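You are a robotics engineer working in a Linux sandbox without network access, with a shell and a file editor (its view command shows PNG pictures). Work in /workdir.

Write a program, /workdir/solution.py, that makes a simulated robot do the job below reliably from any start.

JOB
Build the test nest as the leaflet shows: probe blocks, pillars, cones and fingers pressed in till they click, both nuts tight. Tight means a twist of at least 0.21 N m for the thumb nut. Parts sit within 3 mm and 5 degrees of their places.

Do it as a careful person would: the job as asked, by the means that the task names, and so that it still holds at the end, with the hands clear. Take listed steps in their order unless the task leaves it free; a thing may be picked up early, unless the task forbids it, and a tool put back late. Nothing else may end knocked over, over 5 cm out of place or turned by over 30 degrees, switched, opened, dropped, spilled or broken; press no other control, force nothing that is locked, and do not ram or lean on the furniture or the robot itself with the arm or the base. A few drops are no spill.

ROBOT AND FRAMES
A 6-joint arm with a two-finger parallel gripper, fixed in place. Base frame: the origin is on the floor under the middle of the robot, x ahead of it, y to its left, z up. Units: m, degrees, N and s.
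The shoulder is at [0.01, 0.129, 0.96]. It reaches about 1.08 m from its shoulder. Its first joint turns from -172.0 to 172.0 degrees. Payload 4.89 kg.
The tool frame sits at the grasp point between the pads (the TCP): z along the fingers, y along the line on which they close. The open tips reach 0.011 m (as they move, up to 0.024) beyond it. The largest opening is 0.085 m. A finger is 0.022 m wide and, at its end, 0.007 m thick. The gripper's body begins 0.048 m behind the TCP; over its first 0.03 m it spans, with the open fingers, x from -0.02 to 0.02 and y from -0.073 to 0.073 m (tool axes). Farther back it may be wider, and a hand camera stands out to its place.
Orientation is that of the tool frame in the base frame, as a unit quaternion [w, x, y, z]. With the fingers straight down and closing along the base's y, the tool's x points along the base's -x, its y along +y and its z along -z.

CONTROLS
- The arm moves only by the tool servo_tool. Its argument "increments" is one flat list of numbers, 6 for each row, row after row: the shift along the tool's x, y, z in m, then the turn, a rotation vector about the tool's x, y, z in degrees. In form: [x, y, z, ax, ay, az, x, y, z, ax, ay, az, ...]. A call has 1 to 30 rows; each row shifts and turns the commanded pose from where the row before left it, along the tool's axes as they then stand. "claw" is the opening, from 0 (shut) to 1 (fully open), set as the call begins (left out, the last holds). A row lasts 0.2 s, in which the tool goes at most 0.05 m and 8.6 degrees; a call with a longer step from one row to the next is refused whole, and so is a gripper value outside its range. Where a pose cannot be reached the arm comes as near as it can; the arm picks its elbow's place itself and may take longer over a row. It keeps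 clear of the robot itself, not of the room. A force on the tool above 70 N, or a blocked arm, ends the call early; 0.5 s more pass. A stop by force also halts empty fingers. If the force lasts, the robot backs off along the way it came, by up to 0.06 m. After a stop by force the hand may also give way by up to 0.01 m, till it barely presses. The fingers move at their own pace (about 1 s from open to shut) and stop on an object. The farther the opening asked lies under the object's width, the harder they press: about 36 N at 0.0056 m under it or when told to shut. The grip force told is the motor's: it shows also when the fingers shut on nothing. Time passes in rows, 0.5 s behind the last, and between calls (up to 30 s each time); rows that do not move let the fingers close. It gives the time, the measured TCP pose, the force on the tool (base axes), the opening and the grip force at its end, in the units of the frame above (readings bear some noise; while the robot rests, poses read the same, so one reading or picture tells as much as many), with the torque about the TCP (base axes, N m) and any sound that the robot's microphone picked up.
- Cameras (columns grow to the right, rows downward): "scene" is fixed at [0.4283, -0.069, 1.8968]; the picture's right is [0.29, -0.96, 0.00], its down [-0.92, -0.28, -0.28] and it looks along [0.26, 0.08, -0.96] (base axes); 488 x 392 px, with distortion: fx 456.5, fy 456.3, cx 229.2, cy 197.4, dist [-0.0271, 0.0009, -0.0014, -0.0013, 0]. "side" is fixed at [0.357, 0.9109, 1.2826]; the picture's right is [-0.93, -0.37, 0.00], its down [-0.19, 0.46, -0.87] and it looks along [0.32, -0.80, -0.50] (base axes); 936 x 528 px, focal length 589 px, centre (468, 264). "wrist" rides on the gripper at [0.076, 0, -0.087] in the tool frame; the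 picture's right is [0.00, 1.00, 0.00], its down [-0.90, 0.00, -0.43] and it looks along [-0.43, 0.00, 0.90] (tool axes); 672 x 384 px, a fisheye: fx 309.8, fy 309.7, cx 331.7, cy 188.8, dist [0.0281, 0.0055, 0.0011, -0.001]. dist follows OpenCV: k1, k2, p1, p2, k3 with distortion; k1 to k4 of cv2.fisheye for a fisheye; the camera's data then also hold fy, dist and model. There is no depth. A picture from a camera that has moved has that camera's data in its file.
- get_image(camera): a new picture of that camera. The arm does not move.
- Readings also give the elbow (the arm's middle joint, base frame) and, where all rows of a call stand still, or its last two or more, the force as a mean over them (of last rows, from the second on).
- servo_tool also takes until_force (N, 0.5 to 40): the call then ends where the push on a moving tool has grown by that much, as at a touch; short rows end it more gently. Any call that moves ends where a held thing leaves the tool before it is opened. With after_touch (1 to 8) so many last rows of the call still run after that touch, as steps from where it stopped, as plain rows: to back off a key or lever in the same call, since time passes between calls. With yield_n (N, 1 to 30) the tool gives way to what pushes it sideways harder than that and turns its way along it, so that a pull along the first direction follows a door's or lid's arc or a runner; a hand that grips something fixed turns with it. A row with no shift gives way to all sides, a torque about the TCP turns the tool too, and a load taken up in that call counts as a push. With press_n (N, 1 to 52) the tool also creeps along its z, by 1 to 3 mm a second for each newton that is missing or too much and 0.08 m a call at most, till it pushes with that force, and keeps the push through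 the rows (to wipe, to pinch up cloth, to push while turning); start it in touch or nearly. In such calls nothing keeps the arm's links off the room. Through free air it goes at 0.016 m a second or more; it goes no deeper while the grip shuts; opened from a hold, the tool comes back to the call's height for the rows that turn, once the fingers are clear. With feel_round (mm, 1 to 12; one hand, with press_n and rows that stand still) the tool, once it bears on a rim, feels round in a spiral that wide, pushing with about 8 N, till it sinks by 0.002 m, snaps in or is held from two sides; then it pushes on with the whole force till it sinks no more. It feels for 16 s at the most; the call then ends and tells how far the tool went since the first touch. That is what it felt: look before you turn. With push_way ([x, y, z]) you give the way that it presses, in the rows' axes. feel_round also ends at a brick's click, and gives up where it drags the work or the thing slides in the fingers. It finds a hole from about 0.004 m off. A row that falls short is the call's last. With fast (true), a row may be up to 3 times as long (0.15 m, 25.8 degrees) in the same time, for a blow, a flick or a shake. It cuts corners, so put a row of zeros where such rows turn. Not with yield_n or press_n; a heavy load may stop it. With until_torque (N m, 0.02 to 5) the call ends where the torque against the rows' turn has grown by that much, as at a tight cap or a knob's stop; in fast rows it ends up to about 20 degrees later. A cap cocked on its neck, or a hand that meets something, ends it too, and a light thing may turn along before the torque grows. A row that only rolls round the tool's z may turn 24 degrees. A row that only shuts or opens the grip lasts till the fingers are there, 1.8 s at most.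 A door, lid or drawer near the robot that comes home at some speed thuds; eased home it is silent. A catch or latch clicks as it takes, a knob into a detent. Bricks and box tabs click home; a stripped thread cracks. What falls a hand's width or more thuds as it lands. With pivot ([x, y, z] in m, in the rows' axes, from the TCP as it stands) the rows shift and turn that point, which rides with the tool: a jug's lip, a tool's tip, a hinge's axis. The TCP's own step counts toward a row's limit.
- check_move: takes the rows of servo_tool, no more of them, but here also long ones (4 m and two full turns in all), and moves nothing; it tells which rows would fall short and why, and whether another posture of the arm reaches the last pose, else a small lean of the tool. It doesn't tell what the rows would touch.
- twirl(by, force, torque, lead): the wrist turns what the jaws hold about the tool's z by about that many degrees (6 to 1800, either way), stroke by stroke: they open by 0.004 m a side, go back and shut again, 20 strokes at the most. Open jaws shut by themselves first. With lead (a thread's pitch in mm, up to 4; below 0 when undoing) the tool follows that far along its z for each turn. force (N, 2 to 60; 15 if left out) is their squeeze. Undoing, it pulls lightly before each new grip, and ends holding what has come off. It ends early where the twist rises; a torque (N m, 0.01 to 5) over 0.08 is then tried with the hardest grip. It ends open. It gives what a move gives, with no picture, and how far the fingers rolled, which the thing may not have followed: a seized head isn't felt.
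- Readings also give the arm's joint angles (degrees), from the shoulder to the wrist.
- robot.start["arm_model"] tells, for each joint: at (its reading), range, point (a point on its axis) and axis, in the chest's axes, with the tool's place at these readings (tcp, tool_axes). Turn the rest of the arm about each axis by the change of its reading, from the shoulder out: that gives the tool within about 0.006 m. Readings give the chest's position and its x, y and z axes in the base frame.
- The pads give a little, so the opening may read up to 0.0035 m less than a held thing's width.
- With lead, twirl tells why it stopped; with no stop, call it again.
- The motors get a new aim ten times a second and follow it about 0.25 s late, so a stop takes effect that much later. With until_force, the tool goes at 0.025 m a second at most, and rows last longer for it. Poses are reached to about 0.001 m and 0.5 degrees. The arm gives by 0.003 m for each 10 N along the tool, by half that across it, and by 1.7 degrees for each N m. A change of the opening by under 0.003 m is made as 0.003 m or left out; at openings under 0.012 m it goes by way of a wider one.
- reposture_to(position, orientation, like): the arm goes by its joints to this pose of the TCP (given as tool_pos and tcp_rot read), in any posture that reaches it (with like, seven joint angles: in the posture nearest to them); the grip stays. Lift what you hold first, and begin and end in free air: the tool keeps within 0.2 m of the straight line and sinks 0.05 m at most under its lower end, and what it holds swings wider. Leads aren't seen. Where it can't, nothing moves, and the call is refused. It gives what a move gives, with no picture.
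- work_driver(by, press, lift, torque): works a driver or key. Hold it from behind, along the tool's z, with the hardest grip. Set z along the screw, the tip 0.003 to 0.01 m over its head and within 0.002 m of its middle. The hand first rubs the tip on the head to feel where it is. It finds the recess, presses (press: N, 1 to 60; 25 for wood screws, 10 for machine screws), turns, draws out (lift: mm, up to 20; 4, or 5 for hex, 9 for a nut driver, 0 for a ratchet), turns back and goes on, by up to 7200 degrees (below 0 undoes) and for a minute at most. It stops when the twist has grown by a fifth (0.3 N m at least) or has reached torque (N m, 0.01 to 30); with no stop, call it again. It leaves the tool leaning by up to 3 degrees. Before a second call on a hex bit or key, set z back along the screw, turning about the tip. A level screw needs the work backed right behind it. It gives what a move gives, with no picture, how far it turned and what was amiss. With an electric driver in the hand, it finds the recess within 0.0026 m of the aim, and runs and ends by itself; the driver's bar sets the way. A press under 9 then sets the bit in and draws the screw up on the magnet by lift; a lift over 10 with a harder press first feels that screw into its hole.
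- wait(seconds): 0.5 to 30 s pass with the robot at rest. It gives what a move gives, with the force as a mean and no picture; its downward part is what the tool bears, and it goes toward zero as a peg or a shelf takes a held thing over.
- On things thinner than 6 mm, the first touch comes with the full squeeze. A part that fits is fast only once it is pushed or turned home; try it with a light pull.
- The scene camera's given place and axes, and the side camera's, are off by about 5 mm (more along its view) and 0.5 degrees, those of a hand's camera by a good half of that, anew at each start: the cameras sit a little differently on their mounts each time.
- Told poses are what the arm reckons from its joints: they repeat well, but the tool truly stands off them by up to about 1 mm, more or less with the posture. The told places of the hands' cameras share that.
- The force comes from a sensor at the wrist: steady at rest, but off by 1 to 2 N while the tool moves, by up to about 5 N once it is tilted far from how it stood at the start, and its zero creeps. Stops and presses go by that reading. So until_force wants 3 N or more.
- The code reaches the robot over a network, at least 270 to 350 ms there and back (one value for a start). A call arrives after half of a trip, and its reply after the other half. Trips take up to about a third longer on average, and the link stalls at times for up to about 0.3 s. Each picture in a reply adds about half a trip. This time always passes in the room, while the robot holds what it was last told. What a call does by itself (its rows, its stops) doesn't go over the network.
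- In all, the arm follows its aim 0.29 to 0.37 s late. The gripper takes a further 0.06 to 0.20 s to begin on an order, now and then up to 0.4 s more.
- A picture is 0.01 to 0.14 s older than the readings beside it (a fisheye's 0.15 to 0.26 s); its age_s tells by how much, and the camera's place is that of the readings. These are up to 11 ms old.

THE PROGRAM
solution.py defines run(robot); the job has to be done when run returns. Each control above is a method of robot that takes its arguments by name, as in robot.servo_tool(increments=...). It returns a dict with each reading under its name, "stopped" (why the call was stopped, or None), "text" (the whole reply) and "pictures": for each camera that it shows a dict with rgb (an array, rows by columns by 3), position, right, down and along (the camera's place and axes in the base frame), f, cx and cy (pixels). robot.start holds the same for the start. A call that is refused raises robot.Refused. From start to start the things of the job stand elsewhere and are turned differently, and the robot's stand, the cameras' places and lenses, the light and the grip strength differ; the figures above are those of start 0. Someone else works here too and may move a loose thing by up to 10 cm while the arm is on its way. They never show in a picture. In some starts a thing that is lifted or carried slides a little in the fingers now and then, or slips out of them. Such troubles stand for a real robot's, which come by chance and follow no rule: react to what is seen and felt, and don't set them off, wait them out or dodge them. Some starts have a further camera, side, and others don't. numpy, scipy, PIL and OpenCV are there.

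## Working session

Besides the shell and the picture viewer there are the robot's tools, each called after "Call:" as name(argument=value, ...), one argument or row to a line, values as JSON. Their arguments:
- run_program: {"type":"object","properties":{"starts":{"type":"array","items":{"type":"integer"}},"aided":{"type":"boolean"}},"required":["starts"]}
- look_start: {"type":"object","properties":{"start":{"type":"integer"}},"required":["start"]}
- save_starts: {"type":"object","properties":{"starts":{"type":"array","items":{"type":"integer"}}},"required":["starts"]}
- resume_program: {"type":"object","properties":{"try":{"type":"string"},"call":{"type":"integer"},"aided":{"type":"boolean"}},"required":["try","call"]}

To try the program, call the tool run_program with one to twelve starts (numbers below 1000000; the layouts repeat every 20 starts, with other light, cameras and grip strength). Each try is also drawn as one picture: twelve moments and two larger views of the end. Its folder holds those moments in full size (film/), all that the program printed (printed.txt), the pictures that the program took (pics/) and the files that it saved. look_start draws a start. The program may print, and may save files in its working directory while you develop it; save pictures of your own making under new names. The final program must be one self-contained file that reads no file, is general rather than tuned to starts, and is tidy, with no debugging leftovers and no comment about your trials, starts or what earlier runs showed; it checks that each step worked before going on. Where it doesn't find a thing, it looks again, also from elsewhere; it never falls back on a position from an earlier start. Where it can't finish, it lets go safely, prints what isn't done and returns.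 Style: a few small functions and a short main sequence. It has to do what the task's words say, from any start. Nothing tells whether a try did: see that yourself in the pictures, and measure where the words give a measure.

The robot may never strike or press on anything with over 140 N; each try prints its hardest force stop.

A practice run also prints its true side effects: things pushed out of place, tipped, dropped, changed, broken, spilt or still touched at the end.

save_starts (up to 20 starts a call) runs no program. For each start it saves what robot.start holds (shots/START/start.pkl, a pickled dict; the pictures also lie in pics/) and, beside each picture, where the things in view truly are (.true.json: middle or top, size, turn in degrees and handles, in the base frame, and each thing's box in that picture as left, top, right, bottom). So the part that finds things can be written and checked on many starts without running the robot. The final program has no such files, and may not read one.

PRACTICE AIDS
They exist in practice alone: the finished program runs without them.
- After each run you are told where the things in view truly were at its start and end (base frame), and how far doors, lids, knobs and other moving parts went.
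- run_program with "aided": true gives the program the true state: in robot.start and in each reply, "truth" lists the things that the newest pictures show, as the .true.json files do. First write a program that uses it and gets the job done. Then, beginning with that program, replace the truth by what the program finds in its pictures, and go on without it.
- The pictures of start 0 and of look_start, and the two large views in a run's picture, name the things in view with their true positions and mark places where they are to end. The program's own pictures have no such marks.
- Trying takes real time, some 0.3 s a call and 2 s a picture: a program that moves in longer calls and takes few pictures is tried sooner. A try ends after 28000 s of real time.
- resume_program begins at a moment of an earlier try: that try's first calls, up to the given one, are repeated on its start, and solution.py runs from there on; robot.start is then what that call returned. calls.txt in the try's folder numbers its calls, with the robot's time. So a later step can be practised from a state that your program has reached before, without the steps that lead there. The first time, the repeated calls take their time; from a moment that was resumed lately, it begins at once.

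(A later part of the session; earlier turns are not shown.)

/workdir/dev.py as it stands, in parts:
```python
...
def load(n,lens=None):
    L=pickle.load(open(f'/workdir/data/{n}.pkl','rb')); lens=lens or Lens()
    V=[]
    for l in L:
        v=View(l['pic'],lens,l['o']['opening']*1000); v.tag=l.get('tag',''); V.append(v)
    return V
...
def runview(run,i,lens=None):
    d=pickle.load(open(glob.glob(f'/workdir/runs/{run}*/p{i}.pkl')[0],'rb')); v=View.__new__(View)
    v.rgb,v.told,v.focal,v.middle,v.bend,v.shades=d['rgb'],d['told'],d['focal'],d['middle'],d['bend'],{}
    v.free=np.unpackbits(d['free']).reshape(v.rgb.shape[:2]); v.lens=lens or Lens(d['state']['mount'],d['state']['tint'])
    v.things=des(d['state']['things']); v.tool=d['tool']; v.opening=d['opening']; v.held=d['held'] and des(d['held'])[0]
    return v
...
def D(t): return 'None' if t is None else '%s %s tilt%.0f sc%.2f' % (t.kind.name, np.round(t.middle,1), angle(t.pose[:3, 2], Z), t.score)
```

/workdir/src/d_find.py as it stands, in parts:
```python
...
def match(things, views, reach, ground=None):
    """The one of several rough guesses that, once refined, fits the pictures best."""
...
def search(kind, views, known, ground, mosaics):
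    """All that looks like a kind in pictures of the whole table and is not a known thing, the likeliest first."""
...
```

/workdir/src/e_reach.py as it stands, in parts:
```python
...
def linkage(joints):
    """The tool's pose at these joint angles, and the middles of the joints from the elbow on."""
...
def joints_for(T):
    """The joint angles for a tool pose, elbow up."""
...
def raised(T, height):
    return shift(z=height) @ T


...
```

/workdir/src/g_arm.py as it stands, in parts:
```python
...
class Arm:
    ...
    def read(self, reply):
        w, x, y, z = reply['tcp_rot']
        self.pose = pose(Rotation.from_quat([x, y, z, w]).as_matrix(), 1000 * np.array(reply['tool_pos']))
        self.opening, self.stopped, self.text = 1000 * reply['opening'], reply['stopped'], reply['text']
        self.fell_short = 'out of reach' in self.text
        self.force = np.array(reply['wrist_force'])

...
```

```bash
cd /workdir; python lg.py 012_start34 7 | cut -c1-175 | grep -v "until_force: 5} p.* o[0-9.]*$" | sed 's/the tool went since the first touch/went/'
```

```text
== 012_start34
STEP 7 carrier plate c298 t658 real869 cpu55
 - c300 t664 n17 p[ 624.9 -289. 892.2] F[1.1, -2.3, -0.5] o0.0 | hardest press of base, trunk or arm so far: 82 N | stops so far: 2
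 - c302 t666 n4 p[ 693.3 -230.7 892.6] F[0.2, -2.4, -0.3] o0.0 | hardest press of base, trunk or arm so far: 82 N | stops so far: 2
 inspect p74 carrier plate [ 629.1 -224.7 758.5] tilt0 yaw-86 sc0.72 -> carrier plate [ 629.2 -225.1 759.2] tilt0 yaw-86 sc0.78
 move carrier plate lower_on goal [ 0. 0. 25.] up1.0 w37 worth1.00 short4.5 spread5 pick tilt0 cam0.0 slant0 at [ 575.1 -228.7 779.1]
 - c304 t669 n1 {claw: 44.0} p[ 693.1 -230.9 892.7] F[0.4, -2.5, -0.3] o44.0 | hardest press of base, trunk or arm so far: 82 N | stops so far: 2
 - c305 t671 n7 p[ 575.2 -229.2 810.9] F[1.5, -0.8, 0.4] o44.0 hardest press of base, trunk or arm so far: 82 N | stops so far: 2
 - c306 t674 n11 {until_force: 5} p[ 575.3 -228.8 779.2] F[-0.2, -1.0, 1.2] o44.0 hardest press of base, trunk or arm so far: 82 N | stops so far: 2
 - c307 t676 n1 {claw: 0.0} p[ 575.1 -228.9 779.2] F[1.0, -1.2, 0.7] o37.4 | hardest press of base, trunk or arm so far: 82 N | stops so far: 2
 - c308 t677 n2 p[ 574.9 -228.7 823.7] F[0.1, -0.6, -4.2] o37.4 hardest press of base, trunk or arm so far: 82 N | stops so far: 2
 - c309 t684 n28 p[833.4 44.9 898.8] F[0.0, -0.9, -3.4] o36.6 hardest press of base, trunk or arm so far: 82 N | stops so far: 2
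 aim p75 held [-1.7 0.2 0.1 0. -0.1 0. ] sc0.34>0.65 T [832.4 45.3 810. ]
 - c311 t686 n1 p[832.5 44.9 886.9] F[-0.2, -0.4, -3.8] o36.6 hardest press of base, trunk or arm so far: 82 N | stops so far: 2
 - c312 t688 n25 {until_force: 5} p[832. 45.1 882.2] F[-0.1, -0.8, -2.9] o36.6 r 4: TOUCH hardest press of base, trunk or arm so far: 82 N | stops so far: 2 | r 4: TOUCH
 - c313 t695 n2 {press_n: 10, feel_round: 4} p[832.6 46.7 817.2] F[-1.9, -0.9, -2.3] o36.6 r 2: SANK | went: [0.0001, 0.0017, -0.0648] | hardest
 - c314 t697 n2 {until_force: 5} p[833.2 46.4 816.5] F[-0.4, -1.2, -1.8] o36.6 r 2: TOUCH hardest press of base, trunk or arm so far: 82 N | stops so far: 2 | r 2: TOUCH
 - c315 t699 n1 {claw: 44.0} p[833.1 46.5 816.5] F[0.1, -0.6, 0.3] o44.4 | hardest press of base, trunk or arm so far: 82 N | stops so far: 2
 - c316 t700 n2 p[832.1 46.5 861.4] F[0.4, -0.7, -0.9] o44.4 hardest press of base, trunk or arm so far: 82 N | stops so far: 2
STEP 8 cone c316 t700 real926 cpu56
 - c318 t705 n11 p[725.2 241.3 814.2] F[-0.2, 0.5, 0.9] o0.0 hardest press of base, trunk or arm so far: 82 N | stops so far: 2
 - c320 t708 n4 p[657.2 256.9 813.1] F[0.5, 0.0, 0.5] o0.0 | hardest press of base, trunk or arm so far: 82 N | stops so far: 2
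 inspect p77 cone [681. 204.2 744.1] tilt91 yaw69 sc0.73 -> cone [681.6 204. 745.7] tilt90 yaw68 sc0.83
 move cone set_down goal [ 25. -100. 0.] up1.0 w12 worth0.07 short3.3 spread5 pick tilt20 cam-0.3 slant70 at [683.7 209.3 766.3]
 - c322 t711 n1 {claw: (19.0)} p[657.3 256.9 813.2] F[0.6, -0.1, 0.5] o18.9 | hardest press of base, trunk or arm so far: 82 N | stops so far: 2
 - c323 t717 n25 p[684. 209.3 798.1] F[-0.3, 0.0, 1.1] o18.9 hardest press of base, trunk or arm so far: 82 N | stops so far: 2
 - c324 t720 n11 {until_force: 5} p[684. 209.5 766.6] F[-0.1, 0.2, 0.8] o18.9 hardest press of base, trunk or arm so far: 82 N | stops so far: 2
 - c325 t722 n1 {claw: 0.0} p[684. 209.6 766.8] F[-0.1, 0.2, 1.5] o11.8 | hardest press of base, trunk or arm so far: 82 N | stops so far: 2
 - c326 t723 n2 p[683.7 209.5 812. ] F[-0.3, -0.4, -0.1] o11.8 hardest press of base, trunk or arm so far: 82 N | stops so far: 2
 - c327 t729 n20 p[610.6 314.3 791.3] F[0.2, -5.5, 0.5] o11.8 hardest press of base, trunk or arm so far: 82 N | stops so far: 2
 aim p78 held [0.1 1. 0. 0. 0. 0. ] sc0.38>0.33 T [610.7 314. 771.1]
 - c329 t730 n1 p[610.5 314.1 781.6] F[0.3, -5.5, 1.3] o11.8 hardest press of base, trunk or arm so far: 82 N | stops so far: 2
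 - c330 t732 n3 {until_force: 4} p[610.8 313.7 774.5] F[-0.2, -5.3, 1.2] o11.8 r 3: TOUCH hardest press of base, trunk or arm so far: 82 N | stops so far: 2 | r 3: TOUCH
 - c331 t733 n1 {claw: (19.0)} p[610.8 313.7 774.5] F[-0.3, -5.6, 0.7] o18.9 | hardest press of base, trunk or arm so far: 82 N | stops so far: 2
 - c332 t735 n2 p[610.9 313.5 819.9] F[0.2, -5.4, 0.1] o18.9 hardest press of base, trunk or arm so far: 82 N | stops so far: 2
 - c334 t740 n11 p[626.5 280.6 834.1] F[-0.3, -2.6, 0.5] o0.0 hardest press of base, trunk or arm so far: 82 N | stops so far: 2
 - c336 t743 n4 p[663.3 340.9 834.1] F[1.1, -2.8, 0.0] o0.0 | hardest press of base, trunk or arm so far: 82 N | stops so far: 2
 inspect p80 cone [605.1 334.4 765. ] tilt0 yaw-165 sc1.00 -> cone [605.3 333. 764.7] tilt0 yaw-1 sc0.92
 move cone press_in goal [-40. 61.5 8. ] up1.0 w12 worth0.54 short0.0 spread5 pick tilt0 cam0.0 slant0 at [605.3 333. 781. ]
 - c338 t746 n1 {claw: (19.0)} p[663.4 340.9 834.2] F[0.9, -2.5, 0.0] o18.9 | hardest press of base, trunk or arm so far: 82 N | stops so far: 2
 - c339 t749 n5 p[605.2 332. 813.6] F[0.2, -0.2, -0.4] o18.9 hardest press of base, trunk or arm so far: 82 N | stops so far: 2
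 - c340 t752 n11 {until_force: 5} p[604.8 334.1 780.3] F[0.1, -0.8, 0.1] o18.9 hardest press of base, trunk or arm so far: 82 N | stops so far: 2
 - c341 t754 n1 {claw: 0.0} p[604.9 334.2 780.5] F[0.3, -0.4, 0.5] o11.5 | hardest press of base, trunk or arm so far: 82 N | stops so far: 2
 - c342 t755 n2 p[605.1 333.6 825. ] F[0.4, -1.6, -0.5] o11.5 hardest press of base, trunk or arm so far: 82 N | stops so far: 2
 - c343 t758 n11 p[713.1 8.5 840.4] F[0.1, -0.8, 0.4] o11.5 hardest press of base, trunk or arm so far: 82 N | stops so far: 2
 aim p81 held [-0.5 0.4 -2.3 -0.1 -0.1 0. ] sc0.02>0.28 T [715.1 8.4 819.8]
 - c345 t760 n1 p[715.1 8.6 829.6] F[0.1, -0.5, 0.7] o11.5 hardest press of base, trunk or arm so far: 82 N | stops so far: 2
 - c346 t771 n2 {press_n: 25, feel_round: 4} p[715. 10.6 818.6] F[-0.1, -1.4, 2.5] o11.5 r 2: SANK | went: [-0.0003, 0.0022, -0.0053] | heard: s
 - c347 t773 n1 {claw: (19.0)} p[715.1 10.7 818.8] F[0.7, -1.1, 1.1] o18.9 | hardest press of base, trunk or arm so far: 82 N | stops so far: 2
 - c348 t774 n2 p[716.1 11.7 863. ] F[-0.7, -0.9, 0.3] o18.9 hardest press of base, trunk or arm so far: 82 N | stops so far: 2
STEP 9 cone c348 t774 real1033 cpu60
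 - c350 t780 n15 p[846.7 229.1 816. ] F[-0.3, -1.3, 0.8] o0.0 hardest press of base, trunk or arm so far: 82 N | stops so far: 2
 - c352 t783 n5 p[914.8 212.8 815.5] F[0.4, -1.4, -0.4] o0.0 | hardest press of base, trunk or arm so far: 82 N | stops so far: 2
 inspect p83 cone [891.7 266.4 745.8] tilt90 yaw44 sc0.71 -> cone [891.7 266.4 745.5] tilt90 yaw44 sc0.80
 move cone set_down goal [ 5. -61.3 6. ] up0.0 w12 worth0.83 short0.0 spread5 pick tilt0 cam0.0 slant0 at [888.1 262.9 763.8]
 - c354 t786 n1 {claw: (19.0)} p[914.7 212.9 815.5] F[0.5, -1.6, -0.1] o18.9 | hardest press of base, trunk or arm so far: 82 N | stops so far: 2
 - c355 t788 n7 p[889. 262.7 795.8] F[0.6, -1.6, -0.3] o18.9 hardest press of base, trunk or arm so far: 82 N | stops so far: 2
 - c356 t791 n11 {until_force: 5} p[887.9 263.6 764.5] F[-0.6, 0.6, 2.0] o18.9 hardest press of base, trunk or arm so far: 82 N | stops so far: 2
 - c357 t793 n1 {claw: 0.0} p[887.9 262.7 764.3] F[0.7, -2.1, 2.8] o11.5 | hardest press of base, trunk or arm so far: 82 N | stops so far: 2
 - c358 t794 n2 p[887.5 264. 808.3] F[-0.1, -1.3, -0.4] o11.5 hardest press of base, trunk or arm so far: 82 N | stops so far: 2
 - c359 t799 n19 p[639.5 356.3 803.5] F[-0.3, -0.3, 1.0] o11.5 hardest press of base, trunk or arm so far: 82 N | stops so far: 2
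 aim p84 held [ 0.4 0.2 0.5 -0. 0. 0. ] sc0.70>0.76 T [639.7 356.7 779.8]
 - c361 t801 n1 p[639.6 356.2 783.8] F[-0.1, -1.2, -0.1] o11.5 hardest press of base, trunk or arm so far: 82 N | stops so far: 2
 - c362 t803 n2 {until_force: 4} p[639.5 357.2 781. ] F[0.7, -0.5, 0.5] o11.5 r 2: TOUCH hardest press of base, trunk or arm so far: 82 N | stops so far: 2 | r 2: TOUCH
 - c363 t805 n1 {claw: (19.0)} p[640.5 357.3 780.9] F[-0.1, -0.6, 0.1] o19.6 | hardest press of base, trunk or arm so far: 82 N | stops so far: 2
 - c364 t806 n2 p[639.4 357.3 826.1] F[-0.2, -0.6, -0.1] o19.6 hardest press of base, trunk or arm so far: 82 N | stops so far: 2
 - c366 t810 n5 p[658.2 305.4 830. ] F[0.5, -2.3, 0.4] o0.0 | hardest press of base, trunk or arm so far: 82 N | stops so far: 2
 - c368 t812 n4 p[692.2 366.4 829.8] F[0.0, -2.7, -0.2] o0.0 | hardest press of base, trunk or arm so far: 82 N | stops so far: 2
 inspect p86 cone [635.1 359.4 761. ] tilt90 yaw150 sc1.00 -> cone [634.7 359.2 761.1] tilt90 yaw150 sc0.94
 move cone set_down goal [ 25. -100. 0.] up1.0 w12 worth0.07 short3.3 spread5 pick tilt20 cam-0.3 slant70 at [629.8 362.1 781.7]
 - c370 t815 n1 {claw: (19.0)} p[692.3 366.3 830.1] F[-0.1, -2.7, -0.3] o18.9 | hardest press of base, trunk or arm so far: 82 N | stops so far: 2
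 - c371 t818 n7 p[629.9 361.9 814.2] F[0.2, 1.4, 0.8] o18.9 hardest press of base, trunk or arm so far: 82 N | stops so far: 2
 - c372 t821 n11 {until_force: 5} p[630.2 362.3 782.5] F[-0.8, 0.9, 3.4] o18.9 hardest press of base, trunk or arm so far: 82 N | stops so far: 2
 - c373 t823 n1 {claw: 0.0} p[630.1 362.3 782.6] F[-0.4, 1.1, 3.8] o11.5 | hardest press of base, trunk or arm so far: 82 N | stops so far: 2
 - c374 t824 n2 p[629.8 362.1 826.2] F[0.0, 1.3, -0.2] o11.5 hardest press of base, trunk or arm so far: 82 N | stops so far: 2
 - c375 t830 n21 p[610.8 313.6 791.2] F[0.0, -5.2, 1.3] o11.5 hardest press of base, trunk or arm so far: 82 N | stops so far: 2
 aim p87 held [-0. 1.5 -0.1 0. -0. -0. ] sc0.35>0.39 T [610.5 313.6 770.6]
 - c377 t832 n1 p[611.2 313.5 780.8] F[0.2, -5.5, 1.3] o11.5 hardest press of base, trunk or arm so far: 82 N | stops so far: 2
 - c378 t833 n3 {until_force: 4} p[609.6 314.1 775.1] F[-0.5, -5.4, 1.0] o11.5 r 3: TOUCH hardest press of base, trunk or arm so far: 82 N | stops so far: 2 | r 3: TOUCH
 - c379 t835 n1 {claw: (19.0)} p[610.2 313.5 775.1] F[0.0, -6.1, 1.3] o18.9 | hardest press of base, trunk or arm so far: 82 N | stops so far: 2
 - c380 t837 n2 p[609.9 313.3 820.3] F[-0.6, -5.1, -0.3] o18.9 hardest press of base, trunk or arm so far: 82 N | stops so far: 2
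 - c382 t842 n11 p[626.6 280.1 834.2] F[0.5, -2.3, -0.2] o0.0 hardest press of base, trunk or arm so far: 82 N | stops so far: 2
 - c384 t844 n4 p[662.2 340.7 833.8] F[0.4, -2.1, -0.6] o0.0 | hardest press of base, trunk or arm so far: 82 N | stops so far: 2
 inspect p89 cone [605.1 334.4 765. ] tilt0 yaw-165 sc1.00 -> cone [605.7 334.1 764.8] tilt0 yaw-0 sc0.92
 move cone press_in goal [-69. 30. 8.] up1.0 w12 worth0.54 short0.0 spread5 pick tilt0 cam-0.0 slant0 at [605.7 334.1 781.1]
 - c386 t846 n1 {claw: (19.0)} p[662.3 340.6 833.8] F[0.6, -1.9, -0.3] o18.9 | hardest press of base, trunk or arm so far: 82 N | stops so far: 2
 - c387 t850 n15 p[605.9 334. 813.3] F[0.1, -0.2, 0.0] o18.9 hardest press of base, trunk or arm so far: 82 N | stops so far: 2
 - c388 t854 n11 {until_force: 5} p[606.6 334.1 781.2] F[-0.1, -1.1, 0.9] o18.9 hardest press of base, trunk or arm so far: 82 N | stops so far: 2
 - c389 t855 n1 {claw: 0.0} p[606.3 334.2 781.2] F[-1.0, -1.2, 0.6] o11.8 | hardest press of base, trunk or arm so far: 82 N | stops so far: 2
 - c390 t857 n2 p[606.3 333.7 826.8] F[1.0, -1.2, 0.2] o11.8 hardest press of base, trunk or arm so far: 82 N | stops so far: 2
 - c391 t861 n16 p[746.9 -22.2 839.4] F[0.3, -1.5, 0.8] o11.8 hardest press of base, trunk or arm so far: 82 N | stops so far: 2
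 aim p90 held [-0.2 -0.8 -2.4 0. -0. -0. ] sc0.09>0.34 T [746.9 -22.3 820.4]
 - c393 t863 n1 p[747.1 -22.1 830.2] F[0.1, -0.5, -0.4] o11.8 hardest press of base, trunk or arm so far: 82 N | stops so far: 2
 - c394 t873 n2 {press_n: 25, feel_round: 4} p[743.2 -20.2 822.6] F[1.1, -1.3, 2.6] o11.8 r 2: SANK | went: [-0.0038, 0.0015, -0.002] | hardest 
 - c395 t874 n1 p[743.2 -20.2 843.2] F[0.5, -0.9, -0.2] o11.8 hardest press of base, trunk or arm so far: 82 N | stops so far: 2
 - c396 t876 n3 p[747.1 -22.5 840.4] F[0.8, -0.8, 0.9] o11.8 hardest press of base, trunk or arm so far: 82 N | stops so far: 2
 aim p91 held [-0.3 -1.3 -2.9 -0. 0. 0. ] sc0.11>0.43 T [746.9 -22.3 820.4]
 - c398 t877 n1 p[747.2 -22.3 830.4] F[-0.4, -1.4, -0.1] o11.8 hardest press of base, trunk or arm so far: 82 N | stops so far: 2
 - c399 t896 n2 {press_n: 25, feel_round: 4} p[746. -21. 818.2] F[0.6, -0.4, 6.2] o11.5 r 2: SANK | went: [-0.0008, 0.0012, -0.0073] | heard: sn
 - c400 t899 n1 {claw: (19.0)} p[745.9 -21.1 818.1] F[0.6, -0.9, 0.0] o18.9 | hardest press of base, trunk or arm so far: 82 N | stops so far: 2
 - c401 t900 n2 p[746.5 -21.2 862.7] F[0.0, -0.8, -0.1] o18.9 hardest press of base, trunk or arm so far: 82 N | stops so far: 2
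STEP 10 cone c401 t900 real1275 cpu65
 - c403 t905 n12 p[598.5 334.7 815.2] F[0.2, -2.3, 0.8] o0.0 | hardest press of base, trunk or arm so far: 82 N | stops so far: 2
 - c405 t908 n4 p[593.4 405. 814.6] F[0.6, -2.0, 0.4] o0.0 | hardest press of base, trunk or arm so far: 82 N | stops so far: 2
 inspect p93 cone [549.9 366.7 745.7] tilt90 yaw-65 sc0.67 -> cone [549.6 366.8 745.8] tilt90 yaw-65 sc0.71
 move cone set_down goal [ -5. -61.3 6. ] up0.0 w12 worth0.78 short0.0 spread5 pick tilt10 cam0.2 slant10 at [543.9 379.1 765.7]
 - c407 t911 n1 {claw: (19.0)} p[593.5 404.9 814.7] F[0.6, -2.0, 0.3] o18.9 | hardest press of base, trunk or arm so far: 82 N | stops so far: 2
 - c408 t915 n16 p[544.7 379.1 797.3] F[-0.1, 0.5, 0.5] o18.9 hardest press of base, trunk or arm so far: 82 N | stops so far: 2
 - c409 t918 n11 {until_force: 5} p[543.2 378.7 766.3] F[0.4, 0.1, 0.5] o18.9 hardest press of base, trunk or arm so far: 82 N | stops so far: 2
 - c410 t920 n1 {claw: 0.0} p[543.1 378.6 766.2] F[0.4, 0.4, 1.1] o11.5 | hardest press of base, trunk or arm so far: 82 N | stops so far: 2
 - c411 t921 n2 p[543.3 378.7 811.4] F[0.0, 0.7, 0.6] o11.5 hardest press of base, trunk or arm so far: 82 N | stops so far: 2
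 - c412 t925 n12 p[646.2 365.4 806.4] F[-1.2, -1.6, 0.2] o11.5 hardest press of base, trunk or arm so far: 82 N | stops so far: 2
 aim p94 held [ 0.6 1. -0.3 -0.1 -0. 0. ] sc0.64>0.82 T [646.8 366. 781.4]
 - c414 t926 n1 p[646.5 365.9 785.4] F[-0.2, -0.7, 1.1] o11.5 hardest press of base, trunk or arm so far: 82 N | stops so far: 2
 - c415 t928 n2 {until_force: 4} p[647.8 365.7 782.1] F[-0.5, -1.2, 1.6] o11.5 r 2: TOUCH hardest press of base, trunk or arm so far: 82 N | stops so far: 2 | r 2: TOUCH
 - c416 t930 n1 {claw: (19.0)} p[646.9 365.8 782. ] F[-0.1, -1.2, 1.2] o18.9 | hardest press of base, trunk or arm so far: 82 N | stops so far: 2
 - c417 t931 n2 p[647.1 365.5 827.1] F[0.2, -0.5, 1.1] o18.9 hardest press of base, trunk or arm so far: 82 N | stops so far: 2
 - c419 t935 n5 p[692.7 352.1 829.8] F[-0.7, -1.9, 1.3] o0.0 | hardest press of base, trunk or arm so far: 82 N | stops so far: 2
 - c421 t937 n4 p[658.4 413.3 830.2] F[0.2, -1.9, 0.9] o0.0 | hardest press of base, trunk or arm so far: 82 N | stops so far: 2
< truncated lines 120-131 >
... base, trunk or arm so far: 82 N | stops so far: 2 | r 3: TOUCH
 - c433 t961 n1 {claw: (19.0)} p[610. 313.1 774.9] F[-0.1, -5.6, 1.0] o18.9 | hardest press of base, trunk or arm so far: 82 N | stops so far: 2
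 - c434 t963 n2 p[609.8 313. 820. ] F[-0.7, -5.8, 0.7] o18.9 hardest press of base, trunk or arm so far: 82 N | stops so far: 2
 - c436 t968 n12 p[626.3 280.7 834.2] F[-0.4, -2.4, 0.1] o0.0 hardest press of base, trunk or arm so far: 82 N | stops so far: 2
 - c438 t970 n4 p[663.2 340.2 834.1] F[-0.4, -2.7, 0.3] o0.0 | hardest press of base, trunk or arm so far: 82 N | stops so far: 2
 inspect p99 cone [605.1 334.4 765. ] tilt0 yaw-165 sc1.00 -> cone [605.6 333. 764.9] tilt0 yaw-0 sc0.92
 move cone press_in goal [ 40. -61.5 8. ] up1.0 w12 worth0.54 short0.0 spread5 pick tilt0 cam-0.0 slant0 at [605.6 333. 781.2]
 - c440 t973 n1 {claw: (19.0)} p[663.2 340.1 834.1] F[-0.2, -3.2, 0.5] o18.9 | hardest press of base, trunk or arm so far: 82 N | stops so far: 2
 - c441 t975 n5 p[606. 332.7 813.5] F[0.8, -0.8, -0.1] o18.9 hardest press of base, trunk or arm so far: 82 N | stops so far: 2
 - c442 t978 n11 {until_force: 5} p[605.9 332.5 781.6] F[-0.2, -1.2, 0.5] o18.9 hardest press of base, trunk or arm so far: 82 N | stops so far: 2
 - c443 t980 n1 {claw: 0.0} p[605.8 332.5 781.6] F[-0.1, -1.2, 0.7] o11.8 | hardest press of base, trunk or arm so far: 82 N | stops so far: 2
 - c444 t981 n2 p[605.8 332.6 827. ] F[-0.4, -1.2, -0.4] o11.8 hardest press of base, trunk or arm so far: 82 N | stops so far: 2
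 - c445 t985 n13 p[842.1 85.4 841. ] F[-0.2, -1.7, 0.6] o11.8 hardest press of base, trunk or arm so far: 82 N | stops so far: 2
 aim p100 held [-0.1 0.1 -0.2 0. 0. -0. ] sc0.11>0.11 T [841.1 84.8 820.7]
 - c447 t987 n1 p[841.1 85.5 830.9] F[-0.2, -1.3, 0.1] o11.8 hardest press of base, trunk or arm so far: 82 N | stops so far: 2
 - c448 t993 n2 {press_n: 25, feel_round: 4} p[842.9 84.8 818.9] F[-0.1, -1.3, 3.7] o11.8 r 2: SANK | went: [0.0019, -0.0007, -0.0076] | heard: 
 - c449 t994 n1 {claw: (19.0)} p[843.2 85. 818.2] F[0.6, -1.7, 1.5] o19.2 | hardest press of base, trunk or arm so far: 82 N | stops so far: 2
 - c450 t995 n2 p[843.7 84.8 863.3] F[-0.3, -1.0, 0.6] o19.6 hardest press of base, trunk or arm so far: 82 N | stops so far: 2
STEP 11 cone c450 t995 real1411 cpu70
 - c452 t1000 n8 p[656.3 144.3 815.2] F[-0.2, -3.0, 0.9] o0.0 hardest press of base, trunk or arm so far: 82 N | stops so far: 2
 - c454 t1002 n4 p[672.4 211.8 815.2] F[0.6, -2.9, 0.4] o0.0 | hardest press of base, trunk or arm so far: 82 N | stops so far: 2
 inspect p102 cone [619.3 188.4 745.9] tilt90 yaw180 sc0.65 -> cone [619.3 188.2 745.6] tilt90 yaw179 sc0.78
 move cone set_down goal [ 25. -100. 0.] up1.0 w12 worth0.07 short3.3 spread5 pick tilt20 cam-0.3 slant70 at [613.6 188.3 766.3]
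 - c456 t1005 n1 {claw: (19.0)} p[672.3 211.9 815.2] F[0.5, -3.3, 0.4] o18.9 | hardest press of base, trunk or arm so far: 82 N | stops so far: 2
 - c457 t1008 n10 p[613.2 188.4 798.5] F[-0.6, 0.6, 0.4] o18.9 hardest press of base, trunk or arm so far: 82 N | stops so far: 2
 - c458 t1012 n11 {until_force: 5} p[613.6 188. 766.6] F[-0.1, 0.7, 2.8] o18.9 hardest press of base, trunk or arm so far: 82 N | stops so far: 2
 - c459 t1013 n1 {claw: 0.0} p[613.4 187.7 766.7] F[-1.0, -1.0, 4.6] o11.8 | hardest press of base, trunk or arm so far: 82 N | stops so far: 2
 - c460 t1015 n2 p[613.3 188.3 810.4] F[0.1, 0.2, 0.6] o11.8 hardest press of base, trunk or arm so far: 82 N | stops so far: 2
 - c461 t1020 n21 p[609.2 314. 791.4] F[0.4, -6.0, 1.1] o11.8 hardest press of base, trunk or arm so far: 82 N | stops so far: 2
 aim p103 held [-0. 1.1 -0.2 0. -0. 0. ] sc0.39>0.37 T [609.4 313.8 770.9]
 - c463 t1022 n1 p[609.3 313.7 781.9] F[0.0, -6.0, 1.5] o11.8 hardest press of base, trunk or arm so far: 82 N | stops so far: 2
 - c464 t1024 n3 {until_force: 4} p[609.5 314.3 774.3] F[0.5, -5.5, 1.4] o11.8 r 3: TOUCH hardest press of base, trunk or arm so far: 82 N | stops so far: 2 | r 3: TOUCH
 - c465 t1026 n1 {claw: (19.0)} p[609.6 313.5 774.7] F[-0.1, -5.6, 1.1] o19.6 | hardest press of base, trunk or arm so far: 82 N | stops so far: 2
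 - c466 t1027 n2 p[609.2 313.1 819.2] F[0.7, -5.8, 0.3] o19.6 hardest press of base, trunk or arm so far: 82 N | stops so far: 2
 - c468 t1032 n12 p[626.9 280.5 835.2] F[-0.2, -3.1, 0.6] o0.0 hardest press of base, trunk or arm so far: 82 N | stops so far: 2
 - c470 t1034 n4 p[662.9 340.4 834.2] F[0.1, -1.8, 0.7] o0.0 | hardest press of base, trunk or arm so far: 82 N | stops so far: 2
 inspect p105 cone [605.1 334.4 765. ] tilt0 yaw-165 sc1.00 -> cone [605.5 333. 764.8] tilt0 yaw-165 sc0.92
 move cone press_in goal [ 69. -30. 8.] up1.0 w12 worth0.54 short0.0 spread5 pick tilt0 cam0.0 slant0 at [605.5 333. 781.1]
 - c472 t1037 n1 {claw: (19.0)} p[662.9 340.4 834.6] F[-0.4, -2.6, 0.4] o18.9 | hardest press of base, trunk or arm so far: 82 N | stops so far: 2
 - c473 t1043 n27 p[605.6 333.3 812.9] F[0.5, -1.3, 0.3] o18.9 hardest press of base, trunk or arm so far: 82 N | stops so far: 2
 - c474 t1047 n11 {until_force: 5} p[605.9 333.5 780.9] F[0.5, -0.5, 1.3] o18.9 hardest press of base, trunk or arm so far: 82 N | stops so far: 2
 - c475 t1048 n1 {claw: 0.0} p[605.9 333.6 780.9] F[0.7, -0.1, 1.8] o11.8 | hardest press of base, trunk or arm so far: 82 N | stops so far: 2
 - c476 t1050 n2 p[605.4 333.4 825.2] F[0.5, -1.7, 0.9] o11.8 hardest press of base, trunk or arm so far: 82 N | stops so far: 2
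 - c477 t1053 n12 p[809.3 113.9 841. ] F[0.1, -1.5, 0.5] o11.8 hardest press of base, trunk or arm so far: 82 N | stops so far: 2
 aim p106 held [ 0. -0. 0.2 0. 0. -0. ] sc0.08>0.07 T [809.8 114.3 820.1]
 - c479 t1055 n1 p[810.1 114. 829.5] F[0.1, -1.7, 0.5] o11.8 hardest press of base, trunk or arm so far: 82 N | stops so far: 2
 - c480 t1061 n2 {press_n: 25, feel_round: 4} p[810.5 114.6 818.6] F[-0.3, -1.3, 2.5] o11.8 r 2: SANK | went: [0.0001, 0.0002, -0.006] | heard: 
 - c481 t1063 n1 {claw: (19.0)} p[810.7 114.7 818.3] F[1.5, -1.5, 2.7] o19.2 | hardest press of base, trunk or arm so far: 82 N | stops so far: 2
 - c482 t1064 n2 p[810.7 114.4 862.4] F[-0.2, -1.9, 0.0] o19.6 hardest press of base, trunk or arm so far: 82 N | stops so far: 2
STEP 12 board c482 t1064 real1497 cpu73
 - c484 t1068 n9 p[ 846.6 -165.3 888.5] F[-0.7, -0.1, 1.3] o0.0 | hardest press of base, trunk or arm so far: 82 N | stops so far: 2
 - c486 t1071 n5 p[ 759.5 -142.7 888.1] F[0.2, -1.3, 0.6] o0.0 | hardest press of base, trunk or arm so far: 82 N | stops so far: 2
 inspect p108 board [ 792. -199.2 754.2] tilt6 yaw178 sc0.80 -> board [ 792. -199.5 755. ] tilt5 yaw179 sc0.77
 move board lower_on goal [0. 0. 8.] up1.0 w26 worth1.00 short0.0 spread5 pick tilt5 cam-0.1 slant0 at [ 794.9 -208.8 781.4]
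 - c488 t1074 n1 {claw: 33.5} p[ 759.5 -142.7 888. ] F[0.4, -1.0, 0.7] o34.0 | hardest press of base, trunk or arm so far: 82 N | stops so far: 2
 - c489 t1076 n5 p[ 796.4 -209.9 814.3] F[0.1, -1.2, 0.5] o34.0 hardest press of base, trunk or arm so far: 82 N | stops so far: 2
 - c490 t1079 n11 {until_force: 5} p[ 793.5 -208.5 781.3] F[1.0, -1.7, 0.8] o34.0 hardest press of base, trunk or arm so far: 82 N | stops so far: 2
 - c491 t1081 n1 {claw: 0.0} p[ 793.6 -208.4 781.7] F[0.9, -1.0, 1.5] o26.3 | hardest press of base, trunk or arm so far: 82 N | stops so far: 2
 - c492 t1082 n2 p[ 794. -208.6 825.7] F[0.7, -2.3, -0.4] o26.3 hardest press of base, trunk or arm so far: 82 N | stops so far: 2
 - c493 t1087 n20 p[772.1 44.2 857.5] F[0.1, -1.6, 0.0] o26.3 hardest press of base, trunk or arm so far: 82 N | stops so far: 2
 aim p109 held [-0.1 -0.5 -1.2 -0.6 -0. 0. ] sc0.33>0.33 T [771.6 44.1 822.1]
 - c495 t1089 n1 p[771. 44.3 845.5] F[-0.1, -0.9, 0.1] o26.3 hardest press of base, trunk or arm so far: 82 N | stops so far: 2
 - c496 t1092 n9 {until_force: 5} p[771.9 44.2 823.1] F[0.3, -1.4, 4.0] o26.3 hardest press of base, trunk or arm so far: 82 N | stops so far: 2
 - c497 t1094 n1 {claw: 33.5} p[771.9 44.2 821.2] F[0.3, 1.3, 0.9] o33.3 | hardest press of base, trunk or arm so far: 82 N | stops so far: 2
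 - c498 t1095 n2 p[772. 44. 866.9] F[0.0, -1.5, -0.3] o33.7 hardest press of base, trunk or arm so far: 82 N | stops so far: 2
STEP 13 sleeve c498 t1095 real1544 cpu74
 - c500 t1101 n15 p[ 655.4 -428.4 826.4] F[1.0, -3.7, 0.4] o0.0 hardest press of base, trunk or arm so far: 82 N | stops so far: 2
 - c502 t1103 n4 p[ 713.2 -390.9 827.1] F[0.6, -2.9, 0.4] o0.0 | hardest press of base, trunk or arm so far: 82 N | stops so far: 2
 inspect p111 sleeve [ 659.4 -369.5 758.1] tilt1 yaw-0 sc0.85 -> sleeve [ 660.5 -370.4 759.6] tilt0 yaw2 sc0.93
 move sleeve lower_on goal [-97.6 0. 33. ] up1.0 w20 worth1.00 short0.0 spread5 pick tilt0 cam0.0 slant0 at [ 660.5 -370.4 782.7]
 - c504 t1106 n1 {claw: (27.0)} p[ 713.2 -391. 827.1] F[0.2, -2.4, 0.2] o26.6 | hardest press of base, trunk or arm so far: 82 N | stops so far: 2
 - c505 t1108 n7 p[ 660.6 -370.5 815.1] F[0.1, -1.6, 1.1] o26.6 hardest press of base, trunk or arm so far: 82 N | stops so far: 2
 - c506 t1112 n11 {until_force: 5} p[ 660.6 -370.7 783.3] F[0.8, -1.1, 0.3] o26.6 hardest press of base, trunk or arm so far: 82 N | stops so far: 2
 - c507 t1113 n1 {claw: 0.0} p[ 660.6 -370.7 783.5] F[0.6, -1.2, 0.4] o18.5 | hardest press of base, trunk or arm so far: 82 N | stops so far: 2
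 - c508 t1115 n2 p[ 660.3 -370.3 828. ] F[-0.2, -2.3, 0.3] o18.5 hardest press of base, trunk or arm so far: 82 N | stops so far: 2
 - c509 t1118 n10 p[776.6 -52. 917.7] F[0.2, -0.9, -0.1] o18.5 hardest press of base, trunk or arm so far: 82 N | stops so far: 2
 aim p112 held [-0.4 0.1 0.6 0. -0. -0. ] sc0.74>0.81 T [776.4 -51.4 837.9]
 - c511 t1120 n1 p[776.5 -51.7 906.3] F[0.1, -1.7, 0.0] o18.5 hardest press of base, trunk or arm so far: 82 N | stops so far: 2
 - c512 t1125 n24 {until_force: 5} p[777. -52. 837.6] F[-0.9, -2.2, 1.2] o18.5 hardest press of base, trunk or arm so far: 82 N | stops so far: 2
 - c513 t1127 n1 {claw: (27.0)} p[777. -52. 837.5] F[-0.1, -2.7, 0.1] o27.8 | hardest press of base, trunk or arm so far: 82 N | stops so far: 2
 - c514 t1128 n2 p[776.2 -52.2 882. ] F[0.4, -1.5, -0.2] o27.8 hardest press of base, trunk or arm so far: 82 N | stops so far: 2
STEP 14 sleeve c514 t1128 real1583 cpu76
 - c516 t1134 n17 p[ 866.8 -280.3 826.3] F[-0.1, -0.8, -0.3] o0.0 | hardest press of base, trunk or arm so far: 82 N | stops so far: 2
 - c518 t1137 n5 p[ 912.8 -331.6 829.4] F[-0.2, -0.5, 0.2] o0.0 | hardest press of base, trunk or arm so far: 82 N | stops so far: 2
 inspect p114 sleeve [ 922.8 -274.6 759. ] tilt1 yaw0 sc0.72 -> sleeve [ 923. -274.7 759.6] tilt0 yaw-1 sc0.93
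 move sleeve lower_on goal [97.6 0. 33. ] up1.0 w20 worth1.00 short0.0 spread5 pick tilt0 cam0.0 slant0 at [ 923. -274.7 782.7]
 - c520 t1140 n1 {claw: (27.0)} p[ 912.9 -331.4 829.2] F[0.0, -0.5, 0.1] o26.6 | hardest press of base, trunk or arm so far: 82 N | stops so far: 2
 - c521 t1143 n9 p[ 922.7 -275.5 814.4] F[0.2, -1.4, 0.4] o26.6 hardest press of base, trunk or arm so far: 82 N | stops so far: 2
 - c522 t1146 n11 {until_force: 5} p[ 922.8 -274.7 782.5] F[0.3, -1.0, 0.8] o26.6 hardest press of base, trunk or arm so far: 82 N | stops so far: 2
 - c523 t1147 n1 {claw: 0.0} p[ 922.8 -274.7 782.8] F[0.4, -1.3, 0.6] o20.0 | hardest press of base, trunk or arm so far: 82 N | stops so far: 2
 - c524 t1149 n2 p[ 922.9 -274.3 827.1] F[-0.3, -0.7, 0.0] o20.0 hardest press of base, trunk or arm so far: 82 N | stops so far: 2
 - c525 t1153 n14 p[780.1 144.1 917.6] F[1.1, -1.5, -0.2] o20.0 hardest press of base, trunk or arm so far: 82 N | stops so far: 2
 aim p115 held [-0.5 0.2 0.6 -0. -0. 0. ] sc0.56>0.63 T [780.3 143.9 837.2]
 - c527 t1154 n1 p[780.4 143.7 906.2] F[0.2, -0.6, 0.3] o20.0 hardest press of base, trunk or arm so far: 82 N | stops so far: 2
 - c528 t1157 n24 {until_force: 5} p[781.5 143.9 885.1] F[1.1, -0.6, 1.3] o20.0 r 10: TOUCH hardest press of base, trunk or arm so far: 82 N | stops so far: 2 | r 10: TOUCH
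 - c529 t1164 n2 {press_n: 10, feel_round: 4} p[780.9 145.1 836.7] F[0.9, -0.7, 1.1] o20.0 r 2: SANK | went: [-0.0007, 0.001, -0.0484] | hardest
 - c530 t1165 n1 {until_force: 5} p[780.9 145.2 836.7] F[0.1, -0.7, 2.8] o20.0 hardest press of base, trunk or arm so far: 82 N | stops so far: 2
 - c531 t1166 n1 {claw: (27.0)} p[781. 145. 835.8] F[0.7, -0.6, 1.0] o26.6 | hardest press of base, trunk or arm so far: 82 N | stops so far: 2
 - c532 t1168 n2 p[781.2 145.1 881.1] F[-0.2, -1.1, 0.0] o26.6 hardest press of base, trunk or arm so far: 82 N | stops so far: 2
STEP 15 press bar c532 t1168 real1664 cpu77
 - c533 t1169 n1 {claw: 0.0} p[781.2 145.2 880.8] F[-0.1, -0.7, 0.0] o7.8 | hardest press of base, trunk or arm so far: 82 N | stops so far: 2
 - c534 t1171 n7 p[743.4 81. 898.9] F[0.1, -1.7, -0.4] o0.0 r 3: the held thing left the tool hardest press of base, trunk or arm so far: 82 N | stops so far: 2 | r 3: the hel
the arm was stopped on its way: r 3: the held thing left the tool
 - c536 t1174 n4 p[686.6 11.5 894.8] F[0.8, -2.5, 0.6] o0.0 | hardest press of base, trunk or arm so far: 82 N | stops so far: 2
 - c538 t1177 n4 p[678.9 101.1 894.6] F[0.1, -2.6, 1.0] o0.0 | hardest press of base, trunk or arm so far: 82 N | stops so far: 2
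 inspect p117 press bar [636.6 52.8 760.7] tilt1 yaw81 sc0.82 -> press bar [636.9 52.7 761.4] tilt1 yaw81 sc0.92
 move press bar lower_on goal [ 0. -0. 73.] up1.0 w30 worth1.00 short0.0 spread5 pick tilt1 cam0.0 slant0 at [636.5 52.3 781. ]
 - c540 t1179 n1 {claw: (37.0)} p[678.9 101.2 894.6] F[0.4, -2.5, 0.8] o36.6 | hardest press of base, trunk or arm so far: 82 N | stops so far: 2
 - c541 t1183 n12 p[636. 52.7 813.4] F[-0.3, -0.7, 0.3] o36.6 hardest press of base, trunk or arm so far: 82 N | stops so far: 2
 - c542 t1186 n11 {until_force: 5} p[636.9 52.7 781.4] F[-0.2, -1.6, 0.8] o36.6 hardest press of base, trunk or arm so far: 82 N | stops so far: 2
 - c543 t1188 n1 {claw: 0.0} p[636.7 52.7 781.6] F[-1.2, -0.6, 1.3] o30.0 | hardest press of base, trunk or arm so far: 82 N | stops so far: 2
 - c544 t1189 n2 p[636.6 52.7 827. ] F[0.5, -1.0, -1.6] o30.0 hardest press of base, trunk or arm so far: 82 N | stops so far: 2
 - c545 t1192 n8 p[778.6 46.5 898.4] F[0.0, -1.7, -0.9] o30.0 hardest press of base, trunk or arm so far: 82 N | stops so far: 2
 aim p118 held [-0.2 -0. 0.1 -0. 0. -0. ] sc0.83>0.82 T [778.1 46.1 860.2]
 - c547 t1193 n1 p[778. 45.7 889.9] F[0.6, -1.7, -0.6] o30.0 hardest press of base, trunk or arm so far: 82 N | stops so far: 2
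 - c548 t1196 n11 {until_force: 5} p[778.3 46. 859.7] F[0.1, -1.6, 1.8] o30.0 hardest press of base, trunk or arm so far: 82 N | stops so far: 2
 - c549 t1198 n1 {claw: (37.0)} p[778.3 46.1 858.6] F[-0.4, -1.3, 0.6] o37.4 | hardest press of base, trunk or arm so far: 82 N | stops so far: 2
 - c550 t1199 n2 p[777.5 46.2 904. ] F[-0.4, -2.0, -0.2] o37.4 hardest press of base, trunk or arm so far: 82 N | stops so far: 2
END step 16 t1199 real1716 cpu78 end
```

```bash
cd /workdir; python - <<'EOF'
s=open('lg.py').read()
s=s.replace("        if re.match(r'   [.-] c\\d',l):","""        m=re.search(r'hardest press of base, trunk or arm so far: \\d+ N( \\| stops so far: \\d+)?|stops so far: \\d+',l)
        if m:
            l=l.replace(m.group(0),'' if m.group(0)==seen else 'HIT stopped '+m.group(0)[-28:]); seen=m.group(0)
        l=re.sub(r'(stopped in row \\d+: [^|]*?) *(\\|.*)? \\1',r'\\1 \\2',l).replace('the tool went since the first touch','went')
        if re.match(r'   [.-] c\\d',l):
            if not v and "'until_force': 5" in l and ' n11 ' in l and 'stopped' not in l: continue""").replace("st=-1","st=-1; seen=''")
open('lg.py','w').write(s)
EOF
grep -l "hardest" runs/012*/out.txt; python lg.py 012_start34 -v | grep -B7 -A6 "HIT" | cut -c1-230 | head -50
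```

```text
runs/012_start34/out.txt
runs/012_start36/out.txt
 . c143 t317 n20 p[760.5 232.6 798. ] F[0.3, 1.8, 1.0] M[-0.17, 0.04, -0.03] o20.7
 - c144 t320 n11 {until_force: 5} p[760.2 232.7 767.1] F[-0.4, 1.5, 1.1] M[-0.11, -0.05, 0.0] o20.7
 - c145 t322 n1 {claw: 0.0} p[760.2 232.8 767.3] F[-0.3, 1.7, 1.1] M[-0.15, -0.03, 0.0] o14.1 
 . c146 t324 n2 p[760. 232.9 812.2] F[0.0, 1.2, -0.3] M[-0.13, -0.02, -0.03] o14.1
 . c147 t329 n21 p[659.2 314.6 794.6] F[-0.3, -2.6, 0.0] M[0.06, -0.05, 0.09] o14.1
 aim p44 held [-0.1 -0.6 -1.1 -0.3 0. -0. ] sc0.69>0.70 T [659. 314.8 771.8]
 . c149 t331 n1 p[659.3 314.7 785.4] F[-0.5, -2.7, -0.9] M[0.18, -0.09, 0.07] o14.1
 - c150 t334 n5 {until_force: 4} p[655.2 314.7 789.4] F[0.4, -2.8, -0.9] M[0.19, -0.04, 0.16] o14.1 r 5: the arm was blocked (forearm on something outside) the forearm leant on something, up to 82 N | HIT stopped far: 82 N | stops
 - c151 t341 n2 {press_n: 10, feel_round: 4} p[654.9 316. 789. ] F[0.1, -3.0, -1.0] M[0.21, -0.07, 0.13] o14.1 r 2: the arm was blocked (forearm on something outside) | went: [-0.0003, 0.0014, 0.0087] | the forearm leant on someth
 - c152 t343 n1 {claw: (21.0)} p[654.8 316.1 789.1] F[-0.4, -3.0, -0.5] M[0.19, -0.08, 0.07] o21.5 | 
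 - c153 t344 n2 p[654.5 316.1 833.8] F[-1.0, -2.8, -0.4] M[0.18, -0.1, -0.02] o21.5 
 - c154 t346 n1 {claw: 0.0} p[654.5 316.2 833.7] F[-0.8, -2.6, -0.3] M[0.15, -0.09, -0.01] o0.0 | 
 - c155 t349 n11 p[626.9 289.6 836.7] F[1.0, -0.9, -0.3] M[0.12, 0.13, 0.06] o0.0 
 - c157 t352 n4 p[698.2 286.9 836.7] F[0.0, -1.1, -0.5] M[0.15, -0.01, 0.01] o0.0 | 
 inspect p46 pillar [665.1 334.4 767.5] tilt0 yaw165 sc1.00 -> pillar [665.5 334.4 767.2] tilt0 yaw164 sc0.84
```

```bash
cd /workdir; python lg.py 012_start36 -v | grep -B5 -A2 "HIT" | cut -c1-260 | head -20; grep -B14 "c150 " runs/012_start34/out.txt | grep "move" | cut -c1-200; sed -n '150,151p' runs/012_start34/calls.txt | cut -c1-300; python - <<'EOF'
exec(open('/workdir/dev.py').read())
v=runview('012_start34',44); T=v.tool; print(T); j=joints_for(raised(T,-9)); print(j); print(linkage(j)[1]); 
for t in v.things:
    if t.kind.large: print(D(t))
s=pickle.load(open('/workdir/shots/0/start.pkl','rb')); print(s['arm_model'])
EOF
```

```text
 . c98 t209 n2 p[769.5 289.6 822.7] F[0.9, -1.7, -2.0] M[0.31, 0.1, 0.07] o32.1
 . c99 t216 n26 p[607.4 340.3 798.1] F[0.7, 2.0, -3.3] M[-0.15, -0.28, -0.22] o32.1
 aim p35 held [ 0.2 1.3 -0.2 0.1 -0. 0. ] sc0.47>0.85 T [607.2 340.9 775. ]
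 . c101 t218 n1 p[607.3 340.3 789.7] F[0.4, 2.1, -3.6] M[-0.16, -0.34, -0.23] o32.1
 - c102 t219 n5 {until_force: 4} p[607.3 340.2 784.4] F[0.2, 1.4, -3.5] M[-0.17, -0.35, -0.25] o32.1 r 4: TOUCH 
 - c103 t222 n2 {press_n: 10, feel_round: 4} p[607. 339.8 776.7] F[1.4, 1.6, -4.0] M[-0.13, -0.38, -0.18] o32.1 r 2: SANK | went: [-0.0004, -0.0002, -0.0067] | the forearm leant on something, up to 52 N | HIT stopped e, trunk or arm so far: 50 N | r 2: SANK
 - c104 t223 n1 {claw: (39.0)} p[606.9 339.9 776.7] F[0.4, 2.0, -3.4] M[-0.15, -0.35, -0.22] o38.7 | the forearm leant on something, up to 9 N | 
 - c105 t225 n2 p[607. 339.8 821.5] F[0.5, 2.1, -3.8] M[-0.15, -0.38, -0.24] o38.7 
  move pillar set_down goal [ 25. -40.  -0.] up1.0 w14 worth0.73 short2.5 spread5 pick tilt20 cam-0.3 slant70 at [760.7 232.6 766.5]
150 333.6 s servo_tool
151 341.3 s servo_tool
[[  0.1    0.95   0.28 659.2 ]
 [  0.32  -0.3    0.9  314.6 ]
 [  0.94  -0.    -0.34 794.6 ]
 [  0.     0.     0.     1.  ]]
[ -4.    56.32 111.09 200.19  23.67 125.37]
[[ 412.79  -24.68 1195.7 ]
 [ 498.04  -30.64  813.13]
 [ 507.4   103.03  813.13]
 [ 591.26   97.16  867.27]]
holder [705.1 359.3 747.5] tilt0 sc0.76
base [778.2  46.2 750.5] tilt0 sc0.82
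leaflet [1015.   134.2  871.4] tilt0 sc0.90
carrier plate [ 629.1 -224.7  758.5] tilt0 sc0.72
board [ 792.  -199.2  754.2] tilt6 sc0.80
press bar [636.6  52.8 760.7] tilt1 sc0.82
{'at': [21.25, 1.1, 0.0, 111.06, 112.14, 89.94, 21.25], 'range': [[-170.0, 170.0], [-95.0, 112.0], [0.0, 0.0], [2.0, 164.0], [-66.0, 273.0], [-170.0, 170.0], [-175.0, 175.0]], 'point': [[0.06, 0.0, 0.0], [0.01, 0.1286, 0.0], [0.01, 0.1286, 0.0], [0.065, 0.0095, 0.4249], [0.4034, 0.141, 0.2771], [0.3574, 0.2594, 0.2771], [0.4505, 0.2957, 0.1771]], 'axis': [[0.0, 0.0, 1.0], [-0.3624, 0.932, 0.0], [0.0, 0.0, 0.0], [-0.3624, 0.932, 0.0], [0.3624, -0.932, 0.0], [-0.932, -0.3624, 0.0002], [-0.0006, 0.001, -1.0]], 'slides': [False, False, False, False, False, False, False], 'tcp': [0.4505, 0.2959, 0.035], 'tool_axes': [[-1.0, 0.0001, 0.0006], [0.0001, 1.0, 0.001], [-0.0006, 0.001, -1.0]]}
```

```bash
cd /workdir; ls runs/012_start34/film | head -20; python - <<'EOF'
exec(open('/workdir/dev.py').read())
v=runview('012_start36',35); T=v.tool; j=joints_for(raised(T,-21)); print(j); print(linkage(j)[1]); 
for t in v.things:
    if t.kind.large: print(D(t))
# lowest wrist joints at all slanted set-downs
import re
for r in ('012_start21','012_start25','012_start34','012_start36'):
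    L=[]
    for m in re.finditer(r'aim p(\d+) .* T \[(.*?)\]',open(f'/workdir/runs/{r}/out.txt').read()):
        v=runview(r,int(m.group(1))); T=v.tool.copy(); T[:3,3]=np.array(m.group(2).split(),float); c=linkage(joints_for(T))[1]
        if c[:,2].min()<860: L.append((int(m.group(1)),c[1].round().tolist(),c[3].round().tolist()))
    print(r,L)
EOF
```

```text
00_0s.png
01_35s.png
02_88s.png
03_147s.png
04_208s.png
05_288s.png
06_401s.png
07_552s.png
08_760s.png
09_896s.png
10_1047s.png
11_1199s.png
[  28.9    55.38  116.57  228.89  114.56 -164.7 ]
[[ 366.19  169.   1201.48]
 [ 414.28  195.55  813.34]
 [ 349.53  312.86  813.34]
 [ 397.28  339.22  897.16]]
holder [603.4 410.9 747.5] tilt0 sc0.95
base [668.3 119.9 750.5] tilt0 sc0.88
leaflet [888.9 206.6 871.4] tilt0 sc0.94
carrier plate [ 506.5 -165.9  758. ] tilt0 sc0.71
board [706.4 -89.  756.2] tilt1 sc0.81
press bar [498.7 130.9 760.7] tilt1 sc0.81
012_start21 [(86, [511.0, 603.0, 939.0], [435.0, 724.0, 854.0]), (92, [509.0, 551.0, 938.0], [438.0, 677.0, 853.0]), (98, [514.0, 550.0, 942.0], [445.0, 676.0, 857.0]), (107, [513.0, 552.0, 939.0], [442.0, 677.0, 853.0])]
012_start25 []
012_start34 [(44, [498.0, -30.0, 799.0], [591.0, 97.0, 853.0]), (56, [624.0, 488.0, 922.0], [581.0, 628.0, 841.0]), (62, [627.0, 486.0, 923.0], [584.0, 625.0, 842.0]), (78, [588.0, -34.0, 920.0], [671.0, 94.0, 853.0]), (87, [583.0, -35.0, 919.0], [667.0, 93.0, 854.0]), (97, [571.0, -36.0, 916.0], [660.0, 92.0, 855.0]), (103, [566.0, -37.0, 914.0], [656.0, 91.0, 854.0])]
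012_start36 [(35, [414.0, 196.0, 811.0], [397.0, 340.0, 895.0]), (80, [519.0, 552.0, 941.0], [449.0, 678.0, 856.0]), (89, [519.0, 553.0, 939.0], [449.0, 678.0, 854.0]), (98, [526.0, 556.0, 940.0], [455.0, 680.0, 853.0]), (104, [513.0, 551.0, 939.0], [443.0, 677.0, 854.0])]
```

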